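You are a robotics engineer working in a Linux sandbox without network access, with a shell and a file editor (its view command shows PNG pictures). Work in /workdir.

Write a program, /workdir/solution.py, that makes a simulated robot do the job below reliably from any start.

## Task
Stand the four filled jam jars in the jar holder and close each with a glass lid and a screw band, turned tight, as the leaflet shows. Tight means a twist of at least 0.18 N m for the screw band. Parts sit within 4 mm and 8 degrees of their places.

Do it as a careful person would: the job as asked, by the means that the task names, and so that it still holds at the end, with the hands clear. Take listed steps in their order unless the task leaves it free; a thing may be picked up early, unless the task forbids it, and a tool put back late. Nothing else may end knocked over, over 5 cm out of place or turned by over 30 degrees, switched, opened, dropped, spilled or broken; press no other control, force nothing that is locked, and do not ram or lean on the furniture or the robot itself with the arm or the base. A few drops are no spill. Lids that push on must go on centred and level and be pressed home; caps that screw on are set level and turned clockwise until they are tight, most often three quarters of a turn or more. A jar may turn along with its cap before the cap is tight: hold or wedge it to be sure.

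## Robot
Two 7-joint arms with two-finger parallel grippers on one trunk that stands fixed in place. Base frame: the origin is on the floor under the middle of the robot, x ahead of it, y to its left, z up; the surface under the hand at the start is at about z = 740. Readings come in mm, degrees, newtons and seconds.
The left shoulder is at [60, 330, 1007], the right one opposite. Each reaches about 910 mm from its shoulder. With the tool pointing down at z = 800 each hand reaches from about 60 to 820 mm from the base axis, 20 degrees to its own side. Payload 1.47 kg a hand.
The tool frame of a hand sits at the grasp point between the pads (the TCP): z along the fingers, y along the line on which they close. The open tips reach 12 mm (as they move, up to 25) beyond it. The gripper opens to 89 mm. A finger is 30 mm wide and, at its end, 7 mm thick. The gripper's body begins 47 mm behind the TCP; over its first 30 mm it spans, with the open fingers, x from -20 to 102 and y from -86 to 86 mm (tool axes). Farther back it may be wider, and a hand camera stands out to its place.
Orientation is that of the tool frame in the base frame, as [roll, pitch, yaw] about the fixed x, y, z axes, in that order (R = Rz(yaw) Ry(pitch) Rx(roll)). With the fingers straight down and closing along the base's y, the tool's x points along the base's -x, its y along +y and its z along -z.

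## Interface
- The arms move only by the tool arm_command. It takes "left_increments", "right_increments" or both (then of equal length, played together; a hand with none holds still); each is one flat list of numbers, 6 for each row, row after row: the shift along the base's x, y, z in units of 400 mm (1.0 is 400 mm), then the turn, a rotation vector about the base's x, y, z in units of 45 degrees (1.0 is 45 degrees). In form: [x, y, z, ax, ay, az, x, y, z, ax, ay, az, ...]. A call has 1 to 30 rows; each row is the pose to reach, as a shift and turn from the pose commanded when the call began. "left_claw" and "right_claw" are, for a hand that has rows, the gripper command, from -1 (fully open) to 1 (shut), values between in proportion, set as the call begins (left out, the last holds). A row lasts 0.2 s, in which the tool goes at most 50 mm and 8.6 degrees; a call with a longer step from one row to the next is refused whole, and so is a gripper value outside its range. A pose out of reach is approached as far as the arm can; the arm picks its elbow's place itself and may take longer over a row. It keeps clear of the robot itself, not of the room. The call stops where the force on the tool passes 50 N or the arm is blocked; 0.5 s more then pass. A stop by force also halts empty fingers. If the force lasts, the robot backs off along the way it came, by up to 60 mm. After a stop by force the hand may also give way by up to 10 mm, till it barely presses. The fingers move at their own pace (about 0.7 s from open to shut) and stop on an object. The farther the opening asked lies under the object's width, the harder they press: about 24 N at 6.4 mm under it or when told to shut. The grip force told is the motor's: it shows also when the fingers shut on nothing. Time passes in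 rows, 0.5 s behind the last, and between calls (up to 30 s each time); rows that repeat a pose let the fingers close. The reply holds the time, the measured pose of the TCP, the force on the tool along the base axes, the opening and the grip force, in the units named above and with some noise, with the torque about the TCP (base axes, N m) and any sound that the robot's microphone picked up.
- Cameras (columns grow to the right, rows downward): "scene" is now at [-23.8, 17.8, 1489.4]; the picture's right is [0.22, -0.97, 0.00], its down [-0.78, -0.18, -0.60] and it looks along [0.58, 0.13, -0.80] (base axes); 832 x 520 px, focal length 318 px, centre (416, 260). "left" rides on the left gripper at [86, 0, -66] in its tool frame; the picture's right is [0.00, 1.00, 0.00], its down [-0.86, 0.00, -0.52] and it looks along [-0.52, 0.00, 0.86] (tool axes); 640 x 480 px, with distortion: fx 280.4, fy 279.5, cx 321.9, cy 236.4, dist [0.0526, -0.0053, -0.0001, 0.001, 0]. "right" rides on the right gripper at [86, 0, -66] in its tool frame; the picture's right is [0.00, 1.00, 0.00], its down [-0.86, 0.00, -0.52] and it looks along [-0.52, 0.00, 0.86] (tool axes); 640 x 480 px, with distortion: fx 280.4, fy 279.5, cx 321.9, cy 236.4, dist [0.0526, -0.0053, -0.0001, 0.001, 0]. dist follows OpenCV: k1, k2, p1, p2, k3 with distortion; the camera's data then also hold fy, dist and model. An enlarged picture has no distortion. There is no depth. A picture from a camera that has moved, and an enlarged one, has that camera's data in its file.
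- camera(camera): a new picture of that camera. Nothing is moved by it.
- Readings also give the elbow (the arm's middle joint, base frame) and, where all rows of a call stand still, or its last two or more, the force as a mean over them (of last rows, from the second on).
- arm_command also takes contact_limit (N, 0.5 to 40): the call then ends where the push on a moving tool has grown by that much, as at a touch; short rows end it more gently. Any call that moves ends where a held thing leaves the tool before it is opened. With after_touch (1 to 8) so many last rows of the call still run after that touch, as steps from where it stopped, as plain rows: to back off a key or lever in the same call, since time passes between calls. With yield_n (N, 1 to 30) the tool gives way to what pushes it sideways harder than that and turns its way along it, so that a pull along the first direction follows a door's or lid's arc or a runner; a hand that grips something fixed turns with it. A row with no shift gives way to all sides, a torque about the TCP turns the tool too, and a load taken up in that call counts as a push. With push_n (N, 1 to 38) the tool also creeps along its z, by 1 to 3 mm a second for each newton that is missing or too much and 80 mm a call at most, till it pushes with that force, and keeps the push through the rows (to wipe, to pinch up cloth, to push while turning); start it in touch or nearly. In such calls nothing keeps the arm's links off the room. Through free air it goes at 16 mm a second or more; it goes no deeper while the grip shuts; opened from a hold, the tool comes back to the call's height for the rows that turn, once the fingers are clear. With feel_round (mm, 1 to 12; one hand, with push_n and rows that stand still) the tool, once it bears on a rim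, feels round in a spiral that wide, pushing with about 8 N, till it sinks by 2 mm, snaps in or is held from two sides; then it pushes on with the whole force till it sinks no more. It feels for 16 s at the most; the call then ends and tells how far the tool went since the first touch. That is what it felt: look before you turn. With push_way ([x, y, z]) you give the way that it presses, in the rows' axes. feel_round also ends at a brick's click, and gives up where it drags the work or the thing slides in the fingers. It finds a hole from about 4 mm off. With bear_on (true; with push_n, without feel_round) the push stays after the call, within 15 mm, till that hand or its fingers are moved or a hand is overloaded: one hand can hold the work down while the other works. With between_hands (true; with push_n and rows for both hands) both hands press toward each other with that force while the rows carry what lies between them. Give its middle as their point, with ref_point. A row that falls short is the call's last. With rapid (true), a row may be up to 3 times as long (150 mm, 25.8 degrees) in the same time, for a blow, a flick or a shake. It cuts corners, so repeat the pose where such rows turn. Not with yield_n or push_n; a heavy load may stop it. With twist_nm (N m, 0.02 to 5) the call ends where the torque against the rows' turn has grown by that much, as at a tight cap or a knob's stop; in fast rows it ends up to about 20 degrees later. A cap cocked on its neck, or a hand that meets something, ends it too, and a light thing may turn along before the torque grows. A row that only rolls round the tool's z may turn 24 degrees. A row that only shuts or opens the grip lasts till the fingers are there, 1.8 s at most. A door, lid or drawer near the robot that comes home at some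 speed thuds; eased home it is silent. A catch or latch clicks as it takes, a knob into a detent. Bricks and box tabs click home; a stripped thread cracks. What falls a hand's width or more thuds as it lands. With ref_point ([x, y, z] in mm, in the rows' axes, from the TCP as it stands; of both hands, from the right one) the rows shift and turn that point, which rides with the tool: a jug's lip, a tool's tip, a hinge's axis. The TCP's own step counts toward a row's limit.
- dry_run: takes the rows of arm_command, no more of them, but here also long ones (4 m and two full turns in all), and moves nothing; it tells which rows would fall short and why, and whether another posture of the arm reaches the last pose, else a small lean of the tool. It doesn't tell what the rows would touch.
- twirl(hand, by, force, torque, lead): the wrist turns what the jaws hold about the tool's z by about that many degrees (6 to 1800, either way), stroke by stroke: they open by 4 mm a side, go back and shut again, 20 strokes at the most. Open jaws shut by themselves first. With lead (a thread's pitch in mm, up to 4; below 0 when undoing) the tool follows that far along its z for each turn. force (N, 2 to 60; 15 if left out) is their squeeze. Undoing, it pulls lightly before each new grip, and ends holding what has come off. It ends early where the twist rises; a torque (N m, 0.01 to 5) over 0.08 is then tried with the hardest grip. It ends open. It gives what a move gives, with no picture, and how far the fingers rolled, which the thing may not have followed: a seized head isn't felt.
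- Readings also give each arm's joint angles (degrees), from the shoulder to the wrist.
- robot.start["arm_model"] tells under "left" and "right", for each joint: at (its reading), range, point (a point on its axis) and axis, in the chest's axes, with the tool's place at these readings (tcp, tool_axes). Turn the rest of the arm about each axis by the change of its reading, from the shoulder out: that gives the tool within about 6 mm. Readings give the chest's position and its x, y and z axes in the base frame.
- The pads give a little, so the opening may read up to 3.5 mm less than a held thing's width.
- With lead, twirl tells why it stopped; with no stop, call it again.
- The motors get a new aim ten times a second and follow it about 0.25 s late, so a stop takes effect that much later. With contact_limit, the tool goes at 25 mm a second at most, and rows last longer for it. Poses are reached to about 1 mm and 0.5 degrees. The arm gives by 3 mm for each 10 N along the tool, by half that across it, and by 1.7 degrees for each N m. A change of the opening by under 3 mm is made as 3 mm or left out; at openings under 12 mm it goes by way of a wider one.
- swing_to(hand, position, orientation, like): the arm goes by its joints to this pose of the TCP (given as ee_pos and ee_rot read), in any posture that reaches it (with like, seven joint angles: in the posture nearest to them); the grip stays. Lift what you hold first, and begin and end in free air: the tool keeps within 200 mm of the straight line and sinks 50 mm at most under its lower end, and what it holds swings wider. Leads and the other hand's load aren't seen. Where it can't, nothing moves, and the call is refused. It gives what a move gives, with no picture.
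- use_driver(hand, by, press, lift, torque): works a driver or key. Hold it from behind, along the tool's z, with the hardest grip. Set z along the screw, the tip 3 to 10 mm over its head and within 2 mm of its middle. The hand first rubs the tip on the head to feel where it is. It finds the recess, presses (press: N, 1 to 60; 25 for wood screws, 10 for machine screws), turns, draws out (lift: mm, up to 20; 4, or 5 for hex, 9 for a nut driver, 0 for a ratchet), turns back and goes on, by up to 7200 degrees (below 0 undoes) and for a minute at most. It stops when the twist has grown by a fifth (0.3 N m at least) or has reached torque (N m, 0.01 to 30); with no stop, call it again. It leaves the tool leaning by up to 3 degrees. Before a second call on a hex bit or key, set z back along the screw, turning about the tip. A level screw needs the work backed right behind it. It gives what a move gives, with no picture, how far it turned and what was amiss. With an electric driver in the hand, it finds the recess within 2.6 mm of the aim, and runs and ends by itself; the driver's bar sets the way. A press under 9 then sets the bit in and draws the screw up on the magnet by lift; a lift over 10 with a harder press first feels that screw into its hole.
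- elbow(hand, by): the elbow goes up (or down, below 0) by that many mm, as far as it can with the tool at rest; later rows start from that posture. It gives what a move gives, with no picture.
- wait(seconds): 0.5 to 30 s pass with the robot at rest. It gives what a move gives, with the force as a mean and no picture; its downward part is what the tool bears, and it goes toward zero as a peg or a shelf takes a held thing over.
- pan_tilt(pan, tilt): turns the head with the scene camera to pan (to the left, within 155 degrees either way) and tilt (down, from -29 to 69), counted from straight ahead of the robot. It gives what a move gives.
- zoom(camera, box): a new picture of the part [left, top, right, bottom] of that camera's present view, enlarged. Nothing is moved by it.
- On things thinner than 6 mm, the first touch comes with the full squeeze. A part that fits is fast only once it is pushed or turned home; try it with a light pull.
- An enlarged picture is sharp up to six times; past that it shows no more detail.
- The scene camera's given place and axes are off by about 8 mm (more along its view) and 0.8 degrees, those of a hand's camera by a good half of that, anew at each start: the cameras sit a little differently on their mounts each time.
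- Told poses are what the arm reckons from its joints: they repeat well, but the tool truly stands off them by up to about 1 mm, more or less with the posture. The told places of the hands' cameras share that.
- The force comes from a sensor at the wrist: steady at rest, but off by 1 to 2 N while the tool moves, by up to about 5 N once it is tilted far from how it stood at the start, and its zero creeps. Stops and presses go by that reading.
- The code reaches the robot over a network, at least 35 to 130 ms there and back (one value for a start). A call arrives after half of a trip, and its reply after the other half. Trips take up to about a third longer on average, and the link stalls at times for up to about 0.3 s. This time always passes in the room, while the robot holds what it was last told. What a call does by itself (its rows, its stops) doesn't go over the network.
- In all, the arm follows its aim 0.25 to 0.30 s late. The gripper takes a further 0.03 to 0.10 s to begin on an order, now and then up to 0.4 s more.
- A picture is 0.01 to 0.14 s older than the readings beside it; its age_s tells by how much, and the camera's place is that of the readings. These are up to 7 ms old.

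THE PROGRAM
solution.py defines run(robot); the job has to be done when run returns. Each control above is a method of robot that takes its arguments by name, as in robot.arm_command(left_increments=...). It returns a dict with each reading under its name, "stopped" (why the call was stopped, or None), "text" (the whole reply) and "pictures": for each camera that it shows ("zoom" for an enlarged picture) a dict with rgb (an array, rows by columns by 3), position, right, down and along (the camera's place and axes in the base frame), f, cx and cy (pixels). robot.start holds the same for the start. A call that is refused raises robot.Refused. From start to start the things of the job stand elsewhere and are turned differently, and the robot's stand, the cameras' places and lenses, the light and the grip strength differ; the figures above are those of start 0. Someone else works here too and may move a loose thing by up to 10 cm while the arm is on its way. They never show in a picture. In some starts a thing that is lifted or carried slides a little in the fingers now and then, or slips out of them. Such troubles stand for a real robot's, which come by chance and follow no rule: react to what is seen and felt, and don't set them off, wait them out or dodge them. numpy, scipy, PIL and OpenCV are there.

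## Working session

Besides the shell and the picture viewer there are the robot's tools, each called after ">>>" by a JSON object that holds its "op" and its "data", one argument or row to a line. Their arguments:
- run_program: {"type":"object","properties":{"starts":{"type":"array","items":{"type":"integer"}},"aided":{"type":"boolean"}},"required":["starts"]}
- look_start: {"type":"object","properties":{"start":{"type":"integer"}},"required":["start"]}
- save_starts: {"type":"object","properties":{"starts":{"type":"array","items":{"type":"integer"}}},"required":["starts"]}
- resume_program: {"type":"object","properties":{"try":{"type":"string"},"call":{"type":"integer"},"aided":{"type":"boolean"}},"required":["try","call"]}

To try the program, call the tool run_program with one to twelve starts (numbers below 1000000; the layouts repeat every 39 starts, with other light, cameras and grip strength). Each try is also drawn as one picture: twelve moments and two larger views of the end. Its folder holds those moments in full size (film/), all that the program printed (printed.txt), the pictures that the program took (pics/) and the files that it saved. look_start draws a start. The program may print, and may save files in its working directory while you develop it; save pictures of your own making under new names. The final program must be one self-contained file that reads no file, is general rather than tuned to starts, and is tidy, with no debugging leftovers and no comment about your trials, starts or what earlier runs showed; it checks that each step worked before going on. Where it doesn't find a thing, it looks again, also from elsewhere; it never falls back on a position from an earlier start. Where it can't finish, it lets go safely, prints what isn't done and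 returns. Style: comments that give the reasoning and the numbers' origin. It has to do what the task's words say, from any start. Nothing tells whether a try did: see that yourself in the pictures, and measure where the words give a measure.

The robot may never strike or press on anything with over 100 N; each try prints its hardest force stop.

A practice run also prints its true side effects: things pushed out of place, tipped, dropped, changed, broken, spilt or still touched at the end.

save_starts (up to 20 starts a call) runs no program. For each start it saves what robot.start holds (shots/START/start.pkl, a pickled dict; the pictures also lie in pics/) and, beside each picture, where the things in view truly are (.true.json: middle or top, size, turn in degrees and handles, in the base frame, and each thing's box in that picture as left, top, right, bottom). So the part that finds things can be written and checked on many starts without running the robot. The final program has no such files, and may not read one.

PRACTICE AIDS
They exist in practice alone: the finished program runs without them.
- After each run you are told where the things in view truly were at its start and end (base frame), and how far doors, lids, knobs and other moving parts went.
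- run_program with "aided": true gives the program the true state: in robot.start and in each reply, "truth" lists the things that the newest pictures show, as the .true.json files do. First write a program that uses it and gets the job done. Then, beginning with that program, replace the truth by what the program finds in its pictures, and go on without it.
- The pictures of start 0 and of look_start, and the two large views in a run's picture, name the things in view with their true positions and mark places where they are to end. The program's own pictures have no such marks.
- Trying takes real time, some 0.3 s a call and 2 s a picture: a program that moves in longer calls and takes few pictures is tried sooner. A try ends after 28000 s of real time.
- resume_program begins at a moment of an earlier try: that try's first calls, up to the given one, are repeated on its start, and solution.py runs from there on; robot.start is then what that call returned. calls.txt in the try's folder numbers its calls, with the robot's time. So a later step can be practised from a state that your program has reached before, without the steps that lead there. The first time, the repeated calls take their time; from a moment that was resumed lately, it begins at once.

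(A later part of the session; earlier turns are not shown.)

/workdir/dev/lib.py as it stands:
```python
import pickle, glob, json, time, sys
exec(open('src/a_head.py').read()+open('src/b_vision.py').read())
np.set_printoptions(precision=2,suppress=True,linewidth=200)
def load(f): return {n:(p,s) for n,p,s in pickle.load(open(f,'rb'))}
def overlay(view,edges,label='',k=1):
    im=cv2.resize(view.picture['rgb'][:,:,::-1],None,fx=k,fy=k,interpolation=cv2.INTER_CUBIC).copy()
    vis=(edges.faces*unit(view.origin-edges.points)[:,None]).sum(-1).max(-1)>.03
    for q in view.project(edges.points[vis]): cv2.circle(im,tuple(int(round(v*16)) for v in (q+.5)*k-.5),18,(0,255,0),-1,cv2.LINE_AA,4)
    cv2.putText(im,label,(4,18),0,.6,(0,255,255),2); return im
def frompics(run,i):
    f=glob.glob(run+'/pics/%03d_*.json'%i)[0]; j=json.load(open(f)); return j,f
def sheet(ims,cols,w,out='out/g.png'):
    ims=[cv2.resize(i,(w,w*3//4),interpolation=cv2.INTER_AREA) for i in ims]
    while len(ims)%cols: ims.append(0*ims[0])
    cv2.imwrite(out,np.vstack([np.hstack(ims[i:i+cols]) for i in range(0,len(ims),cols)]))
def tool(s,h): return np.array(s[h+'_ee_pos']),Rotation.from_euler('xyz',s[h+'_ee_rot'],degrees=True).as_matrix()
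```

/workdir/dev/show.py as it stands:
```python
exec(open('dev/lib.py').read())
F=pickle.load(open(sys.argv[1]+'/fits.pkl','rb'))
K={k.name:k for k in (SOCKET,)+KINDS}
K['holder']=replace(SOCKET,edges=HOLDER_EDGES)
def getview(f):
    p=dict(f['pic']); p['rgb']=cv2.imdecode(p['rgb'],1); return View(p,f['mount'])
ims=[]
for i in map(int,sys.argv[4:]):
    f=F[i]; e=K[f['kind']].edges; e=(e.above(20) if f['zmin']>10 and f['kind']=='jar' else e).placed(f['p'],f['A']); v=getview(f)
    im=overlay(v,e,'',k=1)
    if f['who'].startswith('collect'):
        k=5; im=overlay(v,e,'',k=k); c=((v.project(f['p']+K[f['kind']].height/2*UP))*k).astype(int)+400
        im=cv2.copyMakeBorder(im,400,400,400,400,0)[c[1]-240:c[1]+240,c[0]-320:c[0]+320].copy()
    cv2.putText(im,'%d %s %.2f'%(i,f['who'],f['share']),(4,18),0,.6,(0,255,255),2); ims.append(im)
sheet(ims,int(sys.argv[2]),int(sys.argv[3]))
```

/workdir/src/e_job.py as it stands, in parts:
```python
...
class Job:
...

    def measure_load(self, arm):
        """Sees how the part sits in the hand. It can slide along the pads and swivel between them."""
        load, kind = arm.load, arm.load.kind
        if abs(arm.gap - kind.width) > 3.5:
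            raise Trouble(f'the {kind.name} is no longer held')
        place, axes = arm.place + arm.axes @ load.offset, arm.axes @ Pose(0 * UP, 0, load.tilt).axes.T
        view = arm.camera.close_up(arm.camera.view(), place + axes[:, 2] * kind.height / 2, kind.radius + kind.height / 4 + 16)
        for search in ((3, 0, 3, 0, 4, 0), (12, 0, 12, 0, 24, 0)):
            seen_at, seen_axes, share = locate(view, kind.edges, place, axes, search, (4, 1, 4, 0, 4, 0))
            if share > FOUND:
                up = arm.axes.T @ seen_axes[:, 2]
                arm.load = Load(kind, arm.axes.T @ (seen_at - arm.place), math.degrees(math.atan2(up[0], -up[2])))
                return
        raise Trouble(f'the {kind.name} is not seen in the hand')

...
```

View /workdir/runs/013_start0/film.png

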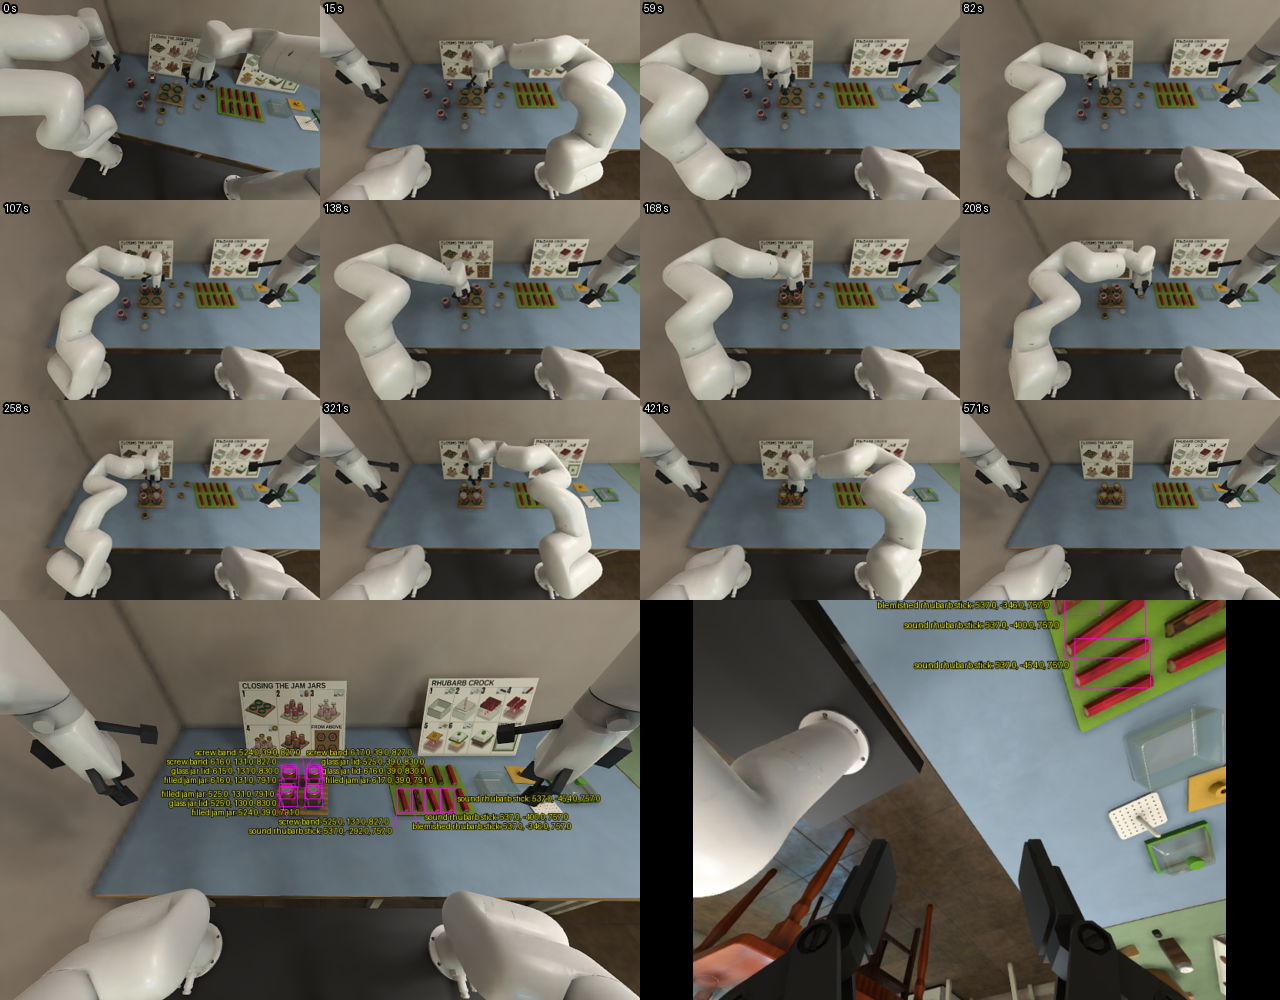

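```bash
cd /workdir && grep -E 'FIT|TROUBLE|CAL' runs/013_start0/log.txt | sed -e 's/  */ /g' -e 's/measure_load/mload/' | cut -c1-200
```

```text
[10] FIT#0 sight_holder<prepare holder share 0.84 at [575.3 67.1 758.8] moved [-14.7 -0.4 18.8] [-0.6 -0.9 -0.6] 0.3s 
[13] FIT#1 sight_holder<calibrate holder share 0.77 at [572. 80.9 737.5] moved [-0.5 0.9 -2.5] [ 0.1 -0.2 0.1] 0.2s 
[16] FIT#2 sight_holder<calibrate holder share 0.76 at [564.6 83.7 736.8] moved [-0.4 1.2 -3.2] [-0.3 -0. 0. ] 0.3s 
[19] FIT#3 sight_holder<calibrate holder share 0.84 at [569.1 90.3 737.4] moved [ 1.6 0.3 -2.6] [-0.1 0.3 0.1] 0.2s 
[19] CAL [569.78, 85.33, 740.0] -0.12 [2.72, -2.36, -4.84, 0.1, -0.25, 0.04] rms [0.02, 0.02, 0.02]
[23] FIT#4 sight_holder<calibrate holder share 0.85 at [564.9 89.1 738.3] moved [ 0.1 -1.3 -1.7] [-0.4 0.2 -0.5] 0.3s 
[26] FIT#5 sight_holder<calibrate holder share 0.83 at [567.7 78.4 738.6] moved [ 0.4 0.6 -1.4] [-0.1 -0.3 -0.5] 0.3s 
[29] FIT#6 sight_holder<calibrate holder share 0.82 at [576.7 82.4 738.4] moved [-0.6 -0.5 -1.6] [ 0.3 -0.1 -0.5] 0.2s 
[29] CAL [570.24, 84.71, 740.0] -0.02 [-7.72, -0.67, -1.5, -0.36, 0.28, -0.39] rms [0.06, 0.03, 0.03]
[29] CAL [570.24, 84.71, 740.0] -0.02 [-4.19, 1.15, 12.64, -0.87, -0.81, -0.11] rms [0.02]
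[29] FIT#7 collect<prepare band share 0.85 at [697.9 -79.9 740. ] moved [0.4 0.1 0. ] [0. 0. 0.] 0.1s ('err', [0.9, -0.9, 0.2], 'tilt', 0)
[29] FIT#8 collect<prepare band share 0.86 at [ 586.9 -145.3 740. ] moved [ 1.9 -0.3 0. ] [0. 0. 0.] 0.1s ('err', [0.9, -1.3, 0.2], 'tilt', 0)
[29] FIT#9 collect<prepare band share 0.86 at [ 707. -206.7 740. ] moved [ 2. -1.7 0. ] [0. 0. 0.] 0.1s ('err', [1.0, -1.7, 0.2], 'tilt', 0)
[29] FIT#10 collect<prepare band share 0.86 at [406.9 118.7 740. ] moved [1.9 1.2 0. ] [0. 0. 0.] 0.1s ('err', [0.9, -0.3, 0.2], 'tilt', 0)
[29] FIT#11 collect<prepare lid share 0.76 at [327. 112.7 740. ] moved [-0.5 0.2 0. ] [0. 0. 0.] 0.1s ('err', [0.0, -0.3, -0.2], 'tilt', 0)
[29] FIT#12 collect<prepare lid share 0.76 at [440.7 -4.1 740. ] moved [0.7 0.9 0. ] [0. 0. 0.] 0.1s ('err', [0.7, -1.1, -0.2], 'tilt', 0)
[29] FIT#13 collect<prepare lid share 0.74 at [ 500.7 -114.4 740. ] moved [0.7 0.6 0. ] [0. 0. 0.] 0.1s ('err', [-0.3, -0.4, -0.2], 'tilt', 0)
[29] FIT#14 collect<prepare lid share 0.74 at [698.4 66. 740. ] moved [0.9 1. 0. ] [0. 0. 0.] 0.1s ('err', [-0.6, -1.0, -0.2], 'tilt', 0)
[29] FIT#15 collect<prepare jar share 0.81 at [584.8 417.9 740. ] moved [12.3 10.4 0. ] [ 0. 0. -15.] 3.5s ('err', [0.8, -0.1, 0.0], 'tilt', 0)
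[29] FIT#16 collect<prepare jar share 0.83 at [676. 261.5 740. ] moved [13.5 4. 0. ] [ 0. 0. -15.] 3.9s ('err', [1.0, -0.5, 0.0], 'tilt', 0)
[29] FIT#17 collect<prepare jar share 0.81 at [493.8 256.9 740. ] moved [-3.7 -0.6 0. ] [ 0. 0. -24.2] 3.6s ('err', [-0.2, -0.1, 0.0], 'tilt', 0)
[29] FIT#18 collect<prepare jar share 0.82 at [395.8 266.1 740. ] moved [-4.2 -1.4 0. ] [ 0. 0. 17.7] 3.4s ('err', [0.8, -0.9, 0.0], 'tilt', 0)
[34] FIT#19 measure<reach_round jar share 0.78 at [584.6 417.4 740.1] moved [-0.1 -0.6 0.1] [-0.2 -0.3 -0.2] 0.2s ('err', [0.4, -0.5, 0.1], 'tilt', 0)
[40] FIT#20 mload<pick jar share 0.76 at [584.8 417.3 851.4] moved [ 0. -0.4 0.5] [-0. 0. -0.] 0.1s ('err', [1.0, -0.6, 0.4], 'tilt', 0)
[43] FIT#21 measure<put_on socket share 0.84 at [616.4 130.8 753.9] moved [ 0.2 0. -0.1] [ 0.5 0.2 -0. ] 0.1s 
[47] FIT#22 mload<set_down jar share 0.73 at [617.1 130.6 786. ] moved [ 0.1 0.4 -1.2] [-0. -0.1 0. ] 0.1s ('err', [0.1, -0.5, -0.0], 'tilt', 0)
[53] FIT#23 measure<put_on jar share 0.81 at [617. 131.1 754. ] moved [ 0.7 -0.1 0. ] [-0.2 0.2 -0.1] 0.2s ('err', [0.1, -0.7, 0.0], 'tilt', 0)
[58] FIT#24 measure<reach_round jar share 0.77 at [676. 261.5 740.3] moved [-0. -0. 0.3] [-0.3 -0.3 1. ] 0.2s ('err', [0.9, -0.3, 0.3], 'tilt', 0)
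[64] FIT#25 mload<pick jar share 0.77 at [675.9 261.9 851.3] moved [-0.4 -0.5 0.1] [0. 0.2 0. ] 0.1s ('err', [0.9, -1.0, 0.3], 'tilt', 0)
[67] FIT#26 measure<put_on socket share 0.83 at [616.3 38.7 754. ] moved [ 0.1 -0. -0. ] [ 0.4 0.2 -0.1] 0.1s 
[71] FIT#27 mload<set_down jar share 0.77 at [617.2 39.6 787.6] moved [ 0.5 0.2 -0.8] [ 0. -0. -0.] 0.1s ('err', [1.1, -0.5, -0.4], 'tilt', 0)
[77] FIT#28 measure<put_on jar share 0.79 at [616.1 38.8 754.1] moved [-0.2 0.2 0.1] [-0.3 0.3 -0.7] 0.2s ('err', [0.1, -0.9, 0.1], 'tilt', 0)
[82] FIT#29 measure<reach_round jar share 0.80 at [396. 265.9 740.1] moved [ 0.2 -0.2 0.1] [-0.3 -0.2 0.7] 0.2s ('err', [0.8, -0.9, 0.1], 'tilt', 0)
[88] FIT#30 mload<pick jar share 0.74 at [395.5 265.9 851.5] moved [-0. 0.1 -0.2] [-0. 0. -0.] 0.1s ('err', [0.5, -0.1, -0.5], 'tilt', 0)
[91] FIT#31 measure<put_on socket share 0.84 at [524.2 130.5 753.8] moved [-0.1 -0.2 -0.2] [ 0.1 -0.1 0.1] 0.1s 
[95] FIT#32 mload<set_down jar share 0.70 at [525.2 130.7 787.5] moved [ 0.3 -0.8 0.2] [0. 0. 0.] 0.1s ('err', [0.3, -0.3, 0.5], 'tilt', 0)
[101] FIT#33 measure<put_on jar share 0.82 at [524.5 131. 754.1] moved [0.5 0.3 0.1] [-0.1 0.3 0.1] 0.2s ('err', [-0.4, -0.8, 0.1], 'tilt', 0)
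[106] FIT#34 measure<reach_round jar share 0.76 at [493.8 256.7 740. ] moved [ 0.1 -0.1 -0. ] [-0.3 0.1 -1. ] 0.3s ('err', [-0.1, -0.1, -0.0], 'tilt', 0)
[112] FIT#35 mload<pick jar share 0.69 at [493.8 256.5 851. ] moved [-0.3 -0.9 0.3] [ 0. -0.2 -0. ] 0.2s ('err', [-0.2, -0.3, -0.0], 'tilt', 0)
[115] FIT#36 measure<put_on socket share 0.85 at [524.6 38.9 754.2] moved [ 0.4 -0.1 0.2] [ 0.3 -0.7 0. ] 0.1s 
[119] FIT#37 mload<set_down jar share 0.72 at [524.6 38.8 786.3] moved [-0. 0.4 -0.1] [-0. 0.2 -0. ] 0.1s ('err', [-0.3, -1.1, 0.3], 'tilt', 0)
[125] FIT#38 measure<put_on jar share 0.79 at [524.3 38.9 754.1] moved [-0.3 0.2 0.1] [-0.1 0.4 0.1] 0.2s ('err', [0.4, -0.9, 0.1], 'tilt', 0)
[131] FIT#39 measure<reach_round lid share 0.76 at [327.6 112.6 740.2] moved [ 0.6 -0.1 0.2] [-0.5 0.2 0. ] 0.1s ('err', [0.7, -0.4, -0.0], 'tilt', 0)
[137] FIT#40 mload<pick lid share 0.79 at [327.3 112.3 872.4] moved [-0.6 -1.1 -0.2] [-0. 0.9 0. ] 0.1s ('err', [0.4, -0.6, -0.8], 'tilt', 0)
[140] FIT#41 measure<put_on jar share 0.86 at [616.8 131.9 755.3] moved [0.1 0.8 1.3] [ 0.8 0.4 -3.8] 0.2s ('err', [0.2, -0.5, 1.3], 'tilt', 0)
[144] FIT#42 mload<set_down lid share 0.80 at [616.3 132.5 844.5] moved [0. 0.1 1. ] [ 0. -0.8 -0. ] 0.1s ('err', [0.3, -0.5, 0.2], 'tilt', 1)
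[151] FIT#43 mload<set_down lid share 0.80 at [616.6 131.4 842.3] moved [ 0.1 0.5 -0.4] [0. 0.3 0. ] 0.1s ('err', [0.7, -0.5, 0.1], 'tilt', 0)
[157] FIT#44 measure<put_on lid share 0.83 at [617.6 132.2 823. ] moved [ 0.9 -0. 1. ] [-1. -0.7 0. ] 0.1s ('err', [1.4, 0.3, 0.7], 'tilt', 0)
[162] FIT#45 measure<reach_round lid share 0.76 at [ 501.8 -113.9 740.3] moved [1.1 0.5 0.3] [-0.2 -0.1 -0. ] 0.1s ('err', [0.8, 0.1, 0.0], 'tilt', 0)
[168] FIT#46 mload<pick lid share 0.77 at [ 500.6 -115. 871.9] moved [-2. -1.2 -1.4] [-0. 1.4 -0. ] 0.1s ('err', [-0.2, -1.0, -1.4], 'tilt', 1)
[171] FIT#47 measure<put_on jar share 0.83 at [616.2 39.2 754.6] moved [0.3 0.3 0.6] [-0. 0.1 -0.8] 0.2s ('err', [0.2, -0.7, 0.6], 'tilt', 0)
[175] FIT#48 mload<set_down lid share 0.77 at [615.1 39.4 843.5] moved [ 0.1 -0. 1.5] [ 0. -0.2 0. ] 0.1s ('err', [0.1, -1.6, -0.8], 'tilt', 2)
[181] FIT#49 measure<put_on lid share 0.73 at [616.7 41.2 823.6] moved [1.4 1.5 1.6] [ 1. 0.2 -0. ] 0.1s ('err', [1.8, 0.1, 1.4], 'tilt', 0)
[187] FIT#50 measure<reach_round lid share 0.78 at [440.1 -4. 740.3] moved [-0.5 0.1 0.3] [-0. 0.1 0. ] 0.1s ('err', [0.2, -1.0, 0.1], 'tilt', 0)
[193] FIT#51 mload<pick lid share 0.78 at [439.9 -5.5 874.9] moved [-0. 1. 0.6] [-0. -0.6 -0. ] 0.1s ('err', [-0.1, -0.4, 0.7], 'tilt', 1)
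[196] FIT#52 measure<put_on jar share 0.87 at [524.6 39.2 754.7] moved [0.5 0.1 0.7] [-0.1 -0.3 -1.2] 0.2s ('err', [0.5, -0.8, 0.7], 'tilt', 0)
[200] FIT#53 mload<set_down lid share 0.79 at [524. 39.9 843.1] moved [ 0.3 -1.1 -1.3] [0. 0.4 0. ] 0.1s ('err', [-0.1, -1.1, -0.2], 'tilt', 1)
[206] FIT#54 measure<put_on lid share 0.81 at [524.2 38.1 822.9] moved [-0.9 -0.8 0.9] [ 0.4 0.3 -0. ] 0.1s ('err', [-0.7, -0.9, 0.7], 'tilt', 0)
[211] FIT#55 measure<reach_round lid share 0.81 at [699.6 66.5 740.8] moved [1.1 0.4 0.8] [-0. -0.2 0. ] 0.1s ('err', [0.6, -0.5, 0.5], 'tilt', 0)
[217] FIT#56 mload<pick lid share 0.78 at [699.7 65.6 872.8] moved [-0. -0.6 1.3] [ 0. 0.1 -0. ] 0.1s ('err', [0.7, -0.4, 0.5], 'tilt', 1)
[220] FIT#57 measure<put_on jar share 0.85 at [525.8 130.4 755.6] moved [ 0.9 -1.2 1.6] [-0.5 -0.1 1.2] 0.2s ('err', [0.6, -1.4, 1.6], 'tilt', 0)
[224] FIT#58 mload<set_down lid share 0.76 at [525.7 131.3 841.6] moved [-1. 0.3 -1.6] [-0. 0.5 -0. ] 0.1s ('err', [-0.3, -0.8, -0.7], 'tilt', 1)
[230] FIT#59 measure<put_on lid share 0.76 at [525.4 129.8 822.4] moved [-0.7 -0.3 0.4] [-0.1 0.3 -0. ] 0.1s ('err', [0.4, -1.2, 0.2], 'tilt', 0)
[236] FIT#60 measure<reach_round band share 0.86 at [406.3 118. 741.3] moved [-0.6 -0.7 1.3] [-0.6 0.8 0. ] 0.1s ('err', [0.5, -0.9, 1.5], 'tilt', 0)
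[242] FIT#61 mload<pick band share 0.82 at [407.3 118. 874.3] moved [-0.9 0.9 0.8] [ 0. -0.3 -0. ] 0.1s ('err', [0.3, 0.1, 0.6], 'tilt', 0)
[245] FIT#62 measure<put_on lid share 0.80 at [616.3 131.5 823.2] moved [-1.5 -0.1 1.2] [-0.1 0.9 0. ] 0.1s ('err', [0.4, -0.4, 0.9], 'tilt', 0)
[249] FIT#63 mload<set_down band share 0.85 at [615.9 131.8 852.2] moved [ 1. -1. -0.1] [ 0. -0.1 -0. ] 0.1s ('err', [0.0, -0.1, 0.5], 'tilt', 0)
[255] FIT#64 measure<put_on band share 0.86 at [616.4 131.1 822.2] moved [-0. -0.4 1.2] [-0.3 0.8 0. ] 0.1s ('err', [0.5, -0.8, 0.4], 'tilt', 0)
[262] FIT#65 measure<reach_round band share 0.90 at [ 585.7 -144.1 740.3] moved [-1.2 1.1 0.3] [ 0.6 -0.1 -0. ] 0.1s ('err', [-0.4, -0.2, 0.6], 'tilt', 0)
[268] FIT#66 mload<pick band share 0.93 at [ 584.9 -144.3 872. ] moved [-0.4 0.5 0.8] [-0. -0.3 -0. ] 0.1s ('err', [-1.0, -0.3, 0.3], 'tilt', 1)
[271] FIT#67 measure<put_on lid share 0.76 at [615.6 40.6 822.8] moved [-1.3 0. 0.8] [-1.7 0.2 -0. ] 0.1s ('err', [0.5, -0.2, 0.6], 'tilt', 0)
[275] FIT#68 mload<set_down band share 0.91 at [615.1 39.8 852. ] moved [-0.9 0.1 -0.2] [ 0. -0.1 -0. ] 0.1s ('err', [-0.9, -0.2, 0.2], 'tilt', 1)
[281] FIT#69 measure<put_on band share 0.89 at [615.3 40.3 821.6] moved [-0.4 -0.2 0.6] [ 0.1 -0.8 -0. ] 0.1s ('err', [-0.8, 0.2, -0.1], 'tilt', 0)
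[286] FIT#70 measure<reach_round band share 0.91 at [696.9 -78.7 740.4] moved [-1. 1.1 0.4] [ 0.5 -0.5 0. ] 0.1s ('err', [-0.2, 0.2, 0.7], 'tilt', 0)
[292] FIT#71 mload<pick band share 0.93 at [696.6 -78.3 874.1] moved [-0.4 0.5 0.8] [-0. -0.4 0. ] 0.1s ('err', [-0.4, -0.4, 0.4], 'tilt', 0)
[295] FIT#72 measure<put_on lid share 0.69 at [525.2 39.9 823.2] moved [1.7 1.1 1.2] [-0.7 0.9 -0. ] 0.1s ('err', [0.3, 1.1, 0.9], 'tilt', 0)
[299] FIT#73 mload<set_down band share 0.90 at [525.2 40.5 851.9] moved [-0.3 0.3 -1. ] [-0. 0.1 -0. ] 0.1s ('err', [-0.8, 0.5, 0.2], 'tilt', 0)
[305] FIT#74 measure<put_on band share 0.87 at [524.2 39.3 821.7] moved [-1.1 -0. 0.7] [-0.1 -0.7 -0. ] 0.1s ('err', [-0.9, 0.3, -0.0], 'tilt', 0)
[310] FIT#75 measure<reach_round band share 0.91 at [ 705.8 -205. 740.6] moved [-1.2 1.7 0.6] [ 0.8 -0.6 -0. ] 0.1s ('err', [-0.3, -0.1, 0.8], 'tilt', 0)
[316] FIT#76 mload<pick band share 0.91 at [ 704.5 -204.4 874.5] moved [0.1 0.6 0.6] [-0. -0.7 0. ] 0.1s ('err', [-0.5, 0.5, 0.7], 'tilt', 0)
[319] FIT#77 measure<put_on lid share 0.78 at [523.9 131.1 823.3] moved [-0.6 1.9 1.3] [0.1 0.4 0. ] 0.1s ('err', [-1.1, 0.1, 1.1], 'tilt', 0)
[323] FIT#78 mload<set_down band share 0.85 at [524.6 131. 852.1] moved [ 0.1 -0. -0.5] [-0. 0.3 0. ] 0.1s ('err', [-0.4, 0.1, 0.4], 'tilt', 1)
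[329] FIT#79 measure<put_on band share 0.82 at [523.9 131.8 822.4] moved [0.4 0.6 1.4] [-1.1 -0.5 0. ] 0.1s ('err', [-1.3, 1.0, 0.7], 'tilt', 0)
[334] FIT#80 measure<reach_round band share 0.87 at [524.3 39.3 821.7] moved [ 0.1 -0.1 0.7] [ 0.1 -0.7 0. ] 0.1s ('err', [-0.8, 0.2, -0.1], 'tilt', 0)
[340] FIT#81 measure<tighten band share 0.83 at [524.3 39. 817.2] moved [-0.2 -0.2 0.7] [-0.7 -1. -0. ] 0.1s ('err', [0.1, 0.0, 0.5], 'tilt', 0)
[345] FIT#82 measure<reach_round band share 0.87 at [524.7 131.9 822. ] moved [ 0.7 -0.4 1. ] [ 0.2 -1. -0. ] 0.1s ('err', [-0.4, 0.8, 0.2], 'tilt', 0)
[351] FIT#83 measure<tighten band share 0.83 at [525.1 130.8 817.4] moved [-0.2 -1.2 0.9] [-1.1 -0.4 -0. ] 0.1s ('err', [-0.1, -0.1, 0.6], 'tilt', 0)
[356] FIT#84 measure<reach_round band share 0.89 at [615.5 40.2 821.9] moved [ 0.1 -0.1 0.9] [ 0.3 -0.7 0. ] 0.1s ('err', [-0.6, 0.1, 0.1], 'tilt', 0)
[362] FIT#85 measure<tighten band share 0.83 at [616.7 38.4 817.2] moved [ 0.3 -2.1 0.7] [-0.8 -0.4 -0. ] 0.1s ('err', [-0.5, -0.5, 0.5], 'tilt', 0)
[368] FIT#86 measure<reach_round band share 0.80 at [617. 130.7 822.4] moved [ 0.3 -0.6 1.4] [ 0.8 0.2 -0. ] 0.1s ('err', [1.1, -1.4, 0.6], 'tilt', 0)
[374] FIT#87 measure<tighten band share 0.88 at [616. 129.8 817.1] moved [-1.3 -0.4 0.6] [-0.8 0.8 0. ] 0.1s ('err', [0.1, -1.0, 0.4], 'tilt', 0)
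```

```bash
cd /workdir && cat > dev/sum.sh <<'E'
#!/bin/bash
# summary of runs
for r in "$@"; do echo "== $r"; cat $r/printed.txt | cut -c1-200; grep -E 'TROUBLE|Error|SCAN|OVERVIEW|SET_ASIDE|RECOVER' $r/log.txt | tr '\n' ';' | cut -c1-900; echo; done
E
cat > dev/lg.sh <<'E'
#!/bin/bash
# lg.sh run from to
awk -v a=$2 -v b=$3 '{n=substr($1,2)+0; if ($1 ~ /^\[/ && n>=a && n<=b || $1 !~ /^\[/) print}' $1/log.txt | sed -e 's/ el \[[^]]*\]//' -e 's/ q \[[^]]*\]//' -e 's/  */ /g' -e 's/measure_load/mload/' | cut -c1-230
E
chmod +x dev/*.sh
```

```text
(no output)
```

>>> {"op": "run_program", "data": {
  "starts": [1,3,7,8,11,18],
  "aided": true
}}

```text
start 1: the program ran to its end; ended at 95 s after 76 calls; force stops 0; side effects: none; picture: runs/014_start1/film.png
truly, at the start (base frame, mm): filled jam jar middle [425.0, 141.0, 777.0], turned 140.0 degrees; glass jar lid middle [564.0, -246.0, 748.0], turned -55.0 degrees; filled jam jar middle [633.0, 256.0, 777.0], turned -82.0 degrees; glass jar lid middle [651.0, -244.0, 748.0], turned -118.0 degrees; filled jam jar middle [666.0, 74.0, 777.0], turned 152.0 degrees; glass jar lid middle [424.0, -67.0, 748.0], turned -138.0 degrees; filled jam jar middle [484.0, 324.0, 777.0], turned 118.0 degrees; glass jar lid middle [718.0, -52.0, 748.0], turned -71.0 degrees; screw band middle [583.0, -342.0, 750.0], turned -40.0 degrees; screw band middle [315.0, -114.0, 750.0], turned 50.0 degrees; screw band middle [289.0, -257.0, 750.0], turned -178.0 degrees; screw band middle [808.0, -325.0, 750.0], turned -84.0 degrees
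truly, at the end (base frame, mm): filled jam jar middle [425.0, 141.0, 777.0], turned 140.0 degrees; glass jar lid middle [564.0, -246.0, 748.0], turned -55.0 degrees; filled jam jar middle [633.0, 256.0, 777.0], turned -82.0 degrees; glass jar lid middle [651.0, -244.0, 748.0], turned -118.0 degrees; filled jam jar middle [666.0, 74.0, 777.0], turned 152.0 degrees; glass jar lid middle [424.0, -67.0, 748.0], turned -138.0 degrees; filled jam jar middle [484.0, 324.0, 777.0], turned 118.0 degrees; glass jar lid middle [718.0, -52.0, 748.0], turned -71.0 degrees; screw band middle [583.0, -342.0, 750.0], turned -40.0 degrees; screw band middle [315.0, -114.0, 750.0], turned 50.0 degrees; screw band middle [289.0, -257.0, 750.0], turned -178.0 degrees; screw band middle [808.0, -325.0, 750.0], turned -84.0 degrees; sound rhubarb stick middle [537.0, -442.0, 757.0], turned 3.0 degrees; blemished rhubarb stick middle [537.0, -496.0, 757.0], turned -2.0 degrees
0 of 4 jars are closed tight.

start 3: the program ran to its end; ended at 690 s after 565 calls; force stops 0; side effects: none; picture: runs/014_start3/film.png
truly, at the start (base frame, mm): filled jam jar middle [512.0, 244.0, 777.0], turned 18.0 degrees; glass jar lid middle [543.0, 146.0, 748.0], turned 45.0 degrees; filled jam jar middle [627.0, 214.0, 777.0], turned 6.0 degrees; glass jar lid middle [650.0, -243.0, 748.0], turned -4.0 degrees; filled jam jar middle [773.0, 23.0, 777.0], turned 61.0 degrees; glass jar lid middle [655.0, 130.0, 748.0], turned 46.0 degrees; filled jam jar middle [738.0, 259.0, 777.0], turned 62.0 degrees; glass jar lid middle [783.0, 140.0, 748.0], turned 55.0 degrees; screw band middle [574.0, -272.0, 750.0], turned -100.0 degrees; screw band middle [489.0, -27.0,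 750.0], turned -127.0 degrees; screw band middle [775.0, -221.0, 750.0], turned -84.0 degrees; screw band middle [759.0, -127.0, 750.0], turned 55.0 degrees; sound rhubarb stick middle [587.0, -392.0, 757.0], turned 3.0 degrees; blemished rhubarb stick middle [587.0, -446.0, 757.0], turned -2.0 degrees
truly, at the end (base frame, mm): filled jam jar middle [666.0, -62.0, 791.0], turned -30.0 degrees; glass jar lid middle [666.0, 31.0, 830.0], turned 28.0 degrees; filled jam jar middle [575.0, -60.0, 791.0], turned 30.0 degrees; glass jar lid middle [666.0, -62.0, 830.0], turned 14.0 degrees; filled jam jar middle [574.0, 32.0, 791.0], turned 30.0 degrees; glass jar lid middle [460.0, -180.0, 748.0], turned -4.0 degrees; filled jam jar middle [666.0, 31.0, 791.0], turned -91.0 degrees; glass jar lid middle [783.0, 140.0, 748.0], turned 55.0 degrees; screw band middle [666.0, -62.0, 827.0], turned -150.0 degrees; screw band middle [666.0, 31.0, 827.0], turned 174.0 degrees; screw band middle [775.0, -221.0, 750.0], turned -84.0 degrees; screw band middle [759.0, -127.0, 750.0], turned 55.0 degrees
Trying again: the right arm fell short.
Trying again: the lid does not go home.
Trying again: the lid does not go home.
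Trying again: the lid does not go home.
Trying again: the lid does not go home.
Trying again: the lid does not go home.
2 of 4 jars are closed tight.

start 7: the program ran to its end; ended at 598 s after 378 calls; force stops 0; side effects: none; picture: runs/014_start7/film.png
truly, at the start (base frame, mm): filled jam jar middle [624.0, 94.0, 777.0], turned 180.0 degrees; glass jar lid middle [396.0, -108.0, 748.0], turned 113.0 degrees; filled jam jar middle [392.0, 139.0, 777.0], turned 104.0 degrees; glass jar lid middle [476.0, 13.0, 748.0], turned -118.0 degrees; filled jam jar middle [779.0, -67.0, 777.0], turned 94.0 degrees; glass jar lid middle [470.0, -178.0, 748.0], turned 105.0 degrees; filled jam jar middle [573.0, 256.0, 777.0], turned 148.0 degrees; glass jar lid middle [789.0, -145.0, 748.0], turned 122.0 degrees; screw band middle [595.0, -282.0, 750.0], turned 177.0 degrees; screw band middle [716.0, -291.0, 750.0], turned 110.0 degrees; screw band middle [690.0, -201.0, 750.0], turned 142.0 degrees; screw band middle [803.0, -357.0, 750.0], turned 97.0 degrees; sound rhubarb stick middle [587.0, -604.0, 757.0], turned -3.0 degrees; sound rhubarb stick middle [587.0, -550.0, 757.0], turned 4.0 degrees; sound rhubarb stick middle [587.0, -658.0, 757.0], turned -1.0 degrees; blemished rhubarb stick middle [587.0, -496.0, 757.0], turned -2.0 degrees
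truly, at the end (base frame, mm): filled jam jar middle [574.0, -111.0, 791.0], turned -91.0 degrees; glass jar lid middle [667.0, -111.0, 830.0], turned 98.0 degrees; filled jam jar middle [667.0, -111.0, 791.0], turned 89.0 degrees; glass jar lid middle [575.0, -112.0, 830.0], turned -167.0 degrees; filled jam jar middle [574.0, -19.0, 791.0], turned 29.0 degrees; glass jar lid middle [667.0, -19.0, 830.0], turned 113.0 degrees; filled jam jar middle [666.0, -19.0, 791.0], turned 151.0 degrees; glass jar lid middle [575.0, -19.0, 830.0], turned -177.0 degrees; screw band middle [667.0, -111.0, 827.0], turned 89.0 degrees; screw band middle [666.0, -19.0, 827.0], turned -7.0 degrees; screw band middle [574.0, -111.0, 827.0], turned 66.0 degrees; screw band middle [574.0, -19.0, 827.0], turned -3.0 degrees
4 of 4 jars are closed tight.

start 8: the program ran to its end; ended at 31 s after 26 calls; force stops 0; side effects: none; picture: runs/014_start8/film.png
truly, at the start (base frame, mm): filled jam jar middle [616.0, 230.0, 777.0], turned -78.0 degrees; glass jar lid middle [912.0, -244.0, 748.0], turned -115.0 degrees; filled jam jar middle [457.0, 141.0, 777.0], turned -81.0 degrees; glass jar lid middle [608.0, -197.0, 748.0], turned -147.0 degrees; filled jam jar middle [708.0, 176.0, 777.0], turned -98.0 degrees; glass jar lid middle [473.0, -124.0, 748.0], turned -13.0 degrees; filled jam jar middle [749.0, 333.0, 777.0], turned 22.0 degrees; glass jar lid middle [785.0, 5.0, 748.0], turned 151.0 degrees; screw band middle [436.0, -39.0, 750.0], turned -133.0 degrees; screw band middle [598.0, -278.0, 750.0], turned 62.0 degrees; screw band middle [487.0, -290.0, 750.0], turned 108.0 degrees; screw band middle [769.0, -176.0, 750.0], turned -70.0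 degrees; sound rhubarb stick middle [587.0, -392.0, 757.0], turned 3.0 degrees; blemished rhubarb stick middle [587.0, -446.0, 757.0], turned -2.0 degrees; sound rhubarb stick middle [587.0, -500.0, 757.0], turned 4.0 degrees; sound rhubarb stick middle [713.0, -392.0, 757.0], turned 0.0 degrees
truly, at the end (base frame, mm): filled jam jar middle [616.0, 230.0, 777.0], turned -78.0 degrees; glass jar lid middle [912.0, -244.0, 748.0], turned -115.0 degrees; filled jam jar middle [457.0, 141.0, 777.0], turned -81.0 degrees; glass jar lid middle [608.0, -197.0, 748.0], turned -147.0 degrees; filled jam jar middle [708.0, 176.0, 777.0], turned -98.0 degrees; glass jar lid middle [473.0, -124.0, 748.0], turned -13.0 degrees; filled jam jar middle [749.0, 333.0, 777.0], turned 22.0 degrees; glass jar lid middle [785.0, 5.0, 748.0], turned 151.0 degrees; screw band middle [436.0, -39.0, 750.0], turned -133.0 degrees; screw band middle [598.0, -278.0, 750.0], turned 62.0 degrees; screw band middle [487.0, -290.0, 750.0], turned 108.0 degrees; screw band middle [769.0, -176.0, 750.0], turned -70.0 degrees
Giving up: the right hand camera does not show the jar holder.
0 of 4 jars are closed tight.

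start 11: the program ran to its end; ended at 757 s after 526 calls; force stops 0; side effects: none; picture: runs/014_start11/film.png
truly, at the start (base frame, mm): filled jam jar middle [433.0, 129.0, 777.0], turned -29.0 degrees; glass jar lid middle [631.0, -95.0, 748.0], turned -179.0 degrees; filled jam jar middle [553.0, 316.0, 777.0], turned 94.0 degrees; glass jar lid middle [881.0, -241.0, 748.0], turned 32.0 degrees; filled jam jar middle [639.0, 190.0, 777.0], turned -78.0 degrees; glass jar lid middle [757.0, -134.0, 748.0], turned 13.0 degrees; filled jam jar middle [655.0, 393.0, 777.0], turned -46.0 degrees; glass jar lid middle [773.0, 33.0, 748.0], turned 122.0 degrees; screw band middle [380.0, -154.0, 750.0], turned -129.0 degrees; screw band middle [482.0, -109.0, 750.0], turned 104.0 degrees; screw band middle [665.0, -197.0, 750.0], turned 136.0 degrees; screw band middle [769.0, -227.0, 750.0], turned -3.0 degrees; sound rhubarb stick middle [587.0, -342.0, 757.0], turned 3.0 degrees
truly, at the end (base frame, mm): filled jam jar middle [666.0, -10.0, 791.0], turned -151.0 degrees; glass jar lid middle [666.0, -10.0, 830.0], turned -129.0 degrees; filled jam jar middle [666.0, 81.0, 791.0], turned 31.0 degrees; glass jar lid middle [573.0, -11.0, 830.0], turned 43.0 degrees; filled jam jar middle [574.0, -11.0, 791.0], turned 30.0 degrees; glass jar lid middle [666.0, 80.0, 830.0], turned 2.0 degrees; filled jam jar middle [575.0, 81.0, 791.0], turned 29.0 degrees; glass jar lid middle [575.0, 81.0, 830.0], turned 118.0 degrees; screw band middle [666.0, 81.0, 827.0], turned 147.0 degrees; screw band middle [666.0, -10.0, 827.0], turned 137.0 degrees; screw band middle [574.0, -11.0, 827.0], turned 34.0 degrees; screw band middle [575.0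, 81.0, 827.0], turned -104.0 degrees
Trying again: the jar does not go home.
Trying again: the jar does not go home.
4 of 4 jars are closed tight.

start 18: the program ran to its end; ended at 579 s after 394 calls; force stops 0; side effects: none; picture: runs/014_start18/film.png
truly, at the start (base frame, mm): filled jam jar middle [374.0, 249.0, 777.0], turned 85.0 degrees; glass jar lid middle [560.0, 143.0, 748.0], turned 85.0 degrees; filled jam jar middle [492.0, 321.0, 777.0], turned 45.0 degrees; glass jar lid middle [446.0, -15.0, 748.0], turned 102.0 degrees; filled jam jar middle [752.0, 88.0, 777.0], turned -5.0 degrees; glass jar lid middle [743.0, -154.0, 748.0], turned 47.0 degrees; filled jam jar middle [654.0, 186.0, 777.0], turned 23.0 degrees; glass jar lid middle [658.0, -263.0, 748.0], turned 174.0 degrees; screw band middle [531.0, -153.0, 750.0], turned -34.0 degrees; screw band middle [612.0, -165.0, 750.0], turned -10.0 degrees; screw band middle [542.0, -289.0, 750.0], turned -157.0 degrees; screw band middle [848.0, -262.0, 750.0], turned -140.0 degrees; sound rhubarb stick middle [587.0, -392.0, 757.0], turned 3.0 degrees; blemished rhubarb stick middle [587.0, -446.0, 757.0], turned -2.0 degrees; sound rhubarb stick middle [713.0, -392.0, 757.0], turned 0.0 degrees
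truly, at the end (base frame, mm): filled jam jar middle [666.0, 31.0, 791.0], turned 30.0 degrees; glass jar lid middle [667.0, 32.0, 830.0], turned 64.0 degrees; filled jam jar middle [574.0, 31.0, 791.0], turned -31.0 degrees; glass jar lid middle [666.0, -61.0, 830.0], turned 117.0 degrees; filled jam jar middle [574.0, -61.0, 791.0], turned 29.0 degrees; glass jar lid middle [575.0, 31.0, 830.0], turned 49.0 degrees; filled jam jar middle [666.0, -61.0, 791.0], turned -89.0 degrees; glass jar lid middle [574.0, -61.0, 830.0], turned -165.0 degrees; screw band middle [666.0, 31.0, 827.0], turned -67.0 degrees; screw band middle [574.0, -61.0, 827.0], turned -73.0 degrees; screw band middle [666.0, -61.0, 827.0], turned 152.0 degrees; screw band middle [574.0, 30.0, 827.0], turned 164.0 degrees
4 of 4 jars are closed tight.
```

```bash
cd /workdir; dev/lg.sh runs/014_start1 0 80 | grep -v 'arm_c' | cut -c1-190 | head -50; echo; dev/lg.sh runs/014_start8 0 80 | grep -v 'arm_c' | cut -c1-190
```

```text
[0] OVERVIEW 
[1] swing l [ 419.2 232.2 1024.9] [-178.8 -0.7 -161.9] F [0.2, 0.0, -0.3] gap 88.7 t 2.2 stopped (left hand): the arm was blocked; the commanded pose is now the measured one {'the left forea
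[2] swing r [ 299.2 -399.9 1120.3] [180. 0.1 59.8] F [-0.1, -0.1, 0.3] gap 88.7 t 4.4 {'stops so far': 1}
[3] pan_tilt {'stops so far': 1}
[10] FIT#0 sight_holder<prepare holder share 0.84 at [552.2 -76. 740.1] moved [-2.8 1.5 0.1] [-0.2 0.9 -0.3] 0.2s 
[14] FIT#1 sight_holder<calibrate holder share 0.75 at [567.9 -59. 745.9] moved [-4.6 1. 5.9] [ 0.3 -0.3 0.3] 0.3s 
[19] FIT#2 sight_holder<calibrate holder share 0.70 at [575.3 -62.3 740.4] moved [2.8 0.2 0.4] [1.4 0.7 0.2] 0.3s 
[24] FIT#3 sight_holder<calibrate holder share 0.82 at [571.5 -72.6 745.8] moved [ 1.5 -2.6 5.8] [-0.2 0.1 0.3] 0.3s 
[24] CAL [570.72, -65.2, 740.0] 0.05 [2.14, 2.92, 7.27, -0.08, -0.85, -0.12] rms [0.36, 1.02, 0.37]
[25] swing r [ 299.5 -400.3 1120.1] [179.8 0. 60. ] F [-0.2, -0.1, 0.1] gap 88.7 t 30.3 {'stops so far': 1}
[29] FIT#4 sight_holder<calibrate holder share 0.79 at [571.1 -56.2 733.8] moved [ 0.4 1.5 -6.2] [0.5 0.2 0.7] 0.3s 
[34] FIT#5 sight_holder<calibrate holder share 0.79 at [563.3 -62.7 732.7] moved [ 0.1 2.5 -7.3] [-0.6 0.3 0.7] 0.3s 
[39] FIT#6 sight_holder<calibrate holder share 0.78 at [572.4 -69.3 733.8] moved [-0.8 -1.6 -6.2] [-0.3 -0.6 0.8] 0.3s 
[39] CAL [570.53, -62.86, 740.0] 0.2 [-1.3, -1.05, -8.43, 0.01, -0.78, 0.13] rms [0.07, 0.09, 0.07]
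[39] CAL [570.53, -62.86, 740.0] 0.2 [-4.66, -0.79, 10.08, 0.81, -0.51, -0.21] rms [0.03]
[39] OVERVIEW
[40] swing l [ 300.2 400.1 1120.1] [-180. -0.2 -59.8] F [-0.1, -0.1, -0.1] gap 88.7 t 53.9 {'stops so far': 1}
[41] pan_tilt {'stops so far': 1}
[46] SCAN left jar [700.0, 100.0, 740.0]
[49] SCAN left jar [700.0, 350.0, 740.0]
[53] SCAN left jar [400.0, 350.0, 740.0]
[55] SCAN left jar [400.0, 100.0, 740.0]
[59] SCAN right jar [700.0, -100.0, 740.0]
[60] swing l [ 299.6 400.1 1120.5] [-179.9 0. -59.9] F [0.2, 0.2, -0.3] gap 88.7 t 74.7 {'stops so far': 1}
[63] SCAN right jar [700.0, -350.0, 740.0]
[67] SCAN right jar [400.0, -350.0, 740.0]
[71] SCAN right jar [400.0, -100.0, 740.0]
[76] swing r [ 300. -400.2 1119.8] [-180. -0.1 60.1] F [-0.4, 0.2, 0.4] gap 88.7 t 95.4 {'stops so far': 1}

[0] OVERVIEW 
[1] swing l [ 299.5 400.2 1119.5] [179.8 0.1 -59.8] F [0.4, -0.1, -0.2] gap 88.8 t 3.1 
[2] swing r [ 300.1 -400.2 1119.6] [179.9 -0.1 59.8] F [-0.4, -0.2, 0.1] gap 88.8 t 5.8 
[10] FIT#0 sight_holder<prepare holder share 0.83 at [611.7 -20.2 731.1] moved [ 6.7 -0.2 -8.9] [0. 0.1 0.2] 0.3s 
[13] FIT#1 sight_holder<calibrate holder share 0.55 at [624. -11.1 741.9] moved [1.5 1.4 1.9] [-0.2 -0.1 -1.5] 0.3s 
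[16] FIT#2 sight_holder<calibrate holder share 0.60 at [622.5 -6.6 742.8] moved [5. 3.4 2.8] [1.8 1.4 0.6] 0.3s 
[19] FIT#3 sight_holder<calibrate holder share 0.60 at [618.9 -13.5 742. ] moved [1.4 1.5 2. ] [ 1. 0.3 -1.3] 0.2s 
[22] FIT#4 sight_holder<calibrate holder share 0.59 at [621.5 -10.5 741.6] moved [-1. 2. 1.6] [ 0.6 -0.5 -0.9] 0.3s 
[25] FIT#5 sight_holder<calibrate holder share 0.59 at [617.8 -15.5 739.7] moved [-2.2 -0.5 -0.3] [-1.1 -2. -0.2] 0.4s 
[26] swing r [ 299.4 -400.2 1120.2] [179.6 0. 59.8] F [-0.5, 0.2, -0.3] gap 88.8 t 30.8 
```

```bash
cd /workdir && head -3 runs/014_start1/log.txt | cut -c1-900; head -5 runs/014_start1/calls.txt | cut -c1-400; python - <<'E'
import pickle,numpy as np
for s in range(20):
    try: d=pickle.load(open(f'shots/{s}/start.pkl','rb'))
    except Exception as e: print(s,e); continue
    print(s,d['left_ee_pos'],d['left_ee_rot'][2],np.round(d['left_joint angles']).astype(int).tolist(),'|',d['right_ee_pos'],d['right_ee_rot'][2],np.round(d['right_joint angles']).astype(int).tolist())
E
python dev/show.py runs/014_start8 3 640 1 2 3 4 5 0; cp out/g.png out/g2.png;  python dev/show.py runs/014_start1 3 640 1 2 3
```

```text
[0] OVERVIEW 
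[1]     swing l [ 419.2  232.2 1024.9] [-178.8   -0.7 -161.9] F [0.2, 0.0, -0.3] gap 88.7 q [  58  -26  -36  127  -14   74 -133] el [  37  424 1288] t 2.2  stopped (left hand): the arm was blocked; the commanded pose is now the measured one {'the left forearm leant on something, up to 34 N': '', 'stops so far': 1}
[2]     swing r [ 299.2 -399.9 1120.3] [180.    0.1  59.8] F [-0.1, -0.1, 0.3] gap 88.7 q [-15 -42   0 127   0  95 -75] el [ -94 -288 1257] t 4.4   {'stops so far': 1}
1 2.2 s swing_to
2 4.4 s swing_to
3 5.5 s pan_tilt
4 5.6 s camera
5 5.7 s zoom
0 [465.3, 440.8, 1017.9] -179.9 [-65, -16, 44, 120, 12, 72, 155] | [459.9, -53.8, 1013.2] 180.0 [30, 2, 5, 107, 0, 71, -145]
1 [424.0, 186.2, 1002.9] -179.8 [75, -25, -46, 127, -19, 72, -142] | [375.5, -111.8, 1076.7] -180.0 [56, -20, -18, 118, -6, 81, -140]
2 [359.7, 291.7, 1095.9] -179.8 [57, -43, -32, 125, -21, 93, -148] | [382.0, -86.8, 1063.2] -180.0 [45, -15, -7, 116, -2, 78, -141]
3 [455.2, 240.8, 1006.9] 179.8 [78, -27, -55, 124, -23, 73, -148] | [425.0, -183.6, 1039.2] -179.9 [81, -28, -49, 121, -21, 79, -139]
4 [435.1, 157.9, 1024.1] 180.0 [40, -13, -14, 121, -3, 72, -152] | [463.4, -171.4, 993.7] 179.8 [98, -25, -67, 120, -24, 71, -138]
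5 [397.9, 237.4, 1046.8] -179.9 [50, -29, -28, 128, -13, 79, -152] | [455.4, -83.3, 994.8] 180.0 [26, -2, 6, 114, 0, 67, -148]
6 [438.7, 149.0, 1020.9] -179.9 [40, -12, -13, 120, -3, 71, -152] | [419.8, -194.8, 1046.6] -180.0 [82, -31, -48, 122, -23, 81, -138]
7 [454.2, 197.7, 1076.9] -179.9 [65, -16, -40, 112, -10, 82, -152] | [353.8, -602.3, 1007.9] 180.0 [-39, -15, -3, 125, -1, 69, 138]
8 [489.4, 213.0, 988.4] -180.0 [104, -33, -74, 118, -33, 75, -139] | [422.7, -188.1, 1010.0] 180.0 [81, -28, -50, 126, -22, 74, -139]
9 [434.8, 158.5, 1016.7] -179.9 [75, -18, -44, 122, -13, 72, -144] | [425.1, -182.7, 1027.9] -179.9 [82, -28, -49, 123, -21, 77, -139]
10 [452.5, 386.9, 1051.6] -180.0 [-73, -29, 52, 118, 23, 81, 151] | [454.4, -87.3, 1027.4] 180.0 [26, -3, 5, 110, 0, 73, -149]
11 [427.7, 175.9, 1041.0] 179.9 [39, -16, -15, 121, -4, 75, -154] | [364.7, -142.9, 1092.7] -180.0 [59, -25, -21, 119, -9, 85, -140]
12 [440.6, 303.6, 1005.8] -180.0 [54, -26, -42, 128, -18, 72, -160] | [383.1, -83.2, 1065.1] 180.0 [46, -14, -7, 116, -2, 78, -141]
13 [466.8, 314.8, 1050.6] 180.0 [51, -20, -42, 118, -13, 78, -166] | [449.2, -108.2, 1026.9] -180.0 [30, -6, 0, 114, 0, 72, -150]
14 [404.3, 225.3, 1096.0] -179.9 [61, -28, -33, 118, -15, 87, -148] | [495.5, -104.5, 1054.6] -179.9 [17, 2, 10, 100, 0, 78, -152]
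15 [416.2, 202.2, 1064.7] -179.9 [38, -20, -15, 120, -5, 79, -155] | [431.2, -169.6, 1035.1] -180.0 [82, -24, -50, 120, -19, 77, -140]
16 [441.0, 140.0, 990.7] -180.0 [55, -10, -27, 123, -5, 66, -149] | [360.8, -151.4, 1084.8] -179.9 [59, -27, -21, 121, -10, 84, -140]
17 [438.3, 148.0, 1007.9] 179.8 [40, -11, -13, 122, -3, 69, -152] | [389.7, -249.3, 1070.0] 180.0 [74, -41, -42, 124, -26, 89, -139]
18 [404.4, 225.6, 1096.0] -180.0 [52, -26, -27, 118, -12, 86, -151] | [443.1, -135.2, 994.8] 180.0 [53, -10, -24, 122, -4, 67, -150]
19 [496.3, 436.9, 1021.3] 180.0 [-84, -14, 64, 114, 13, 73, 156] | [451.7, -97.6, 1034.5] -179.9 [30, -5, 0, 111, 0, 74, -149]
```

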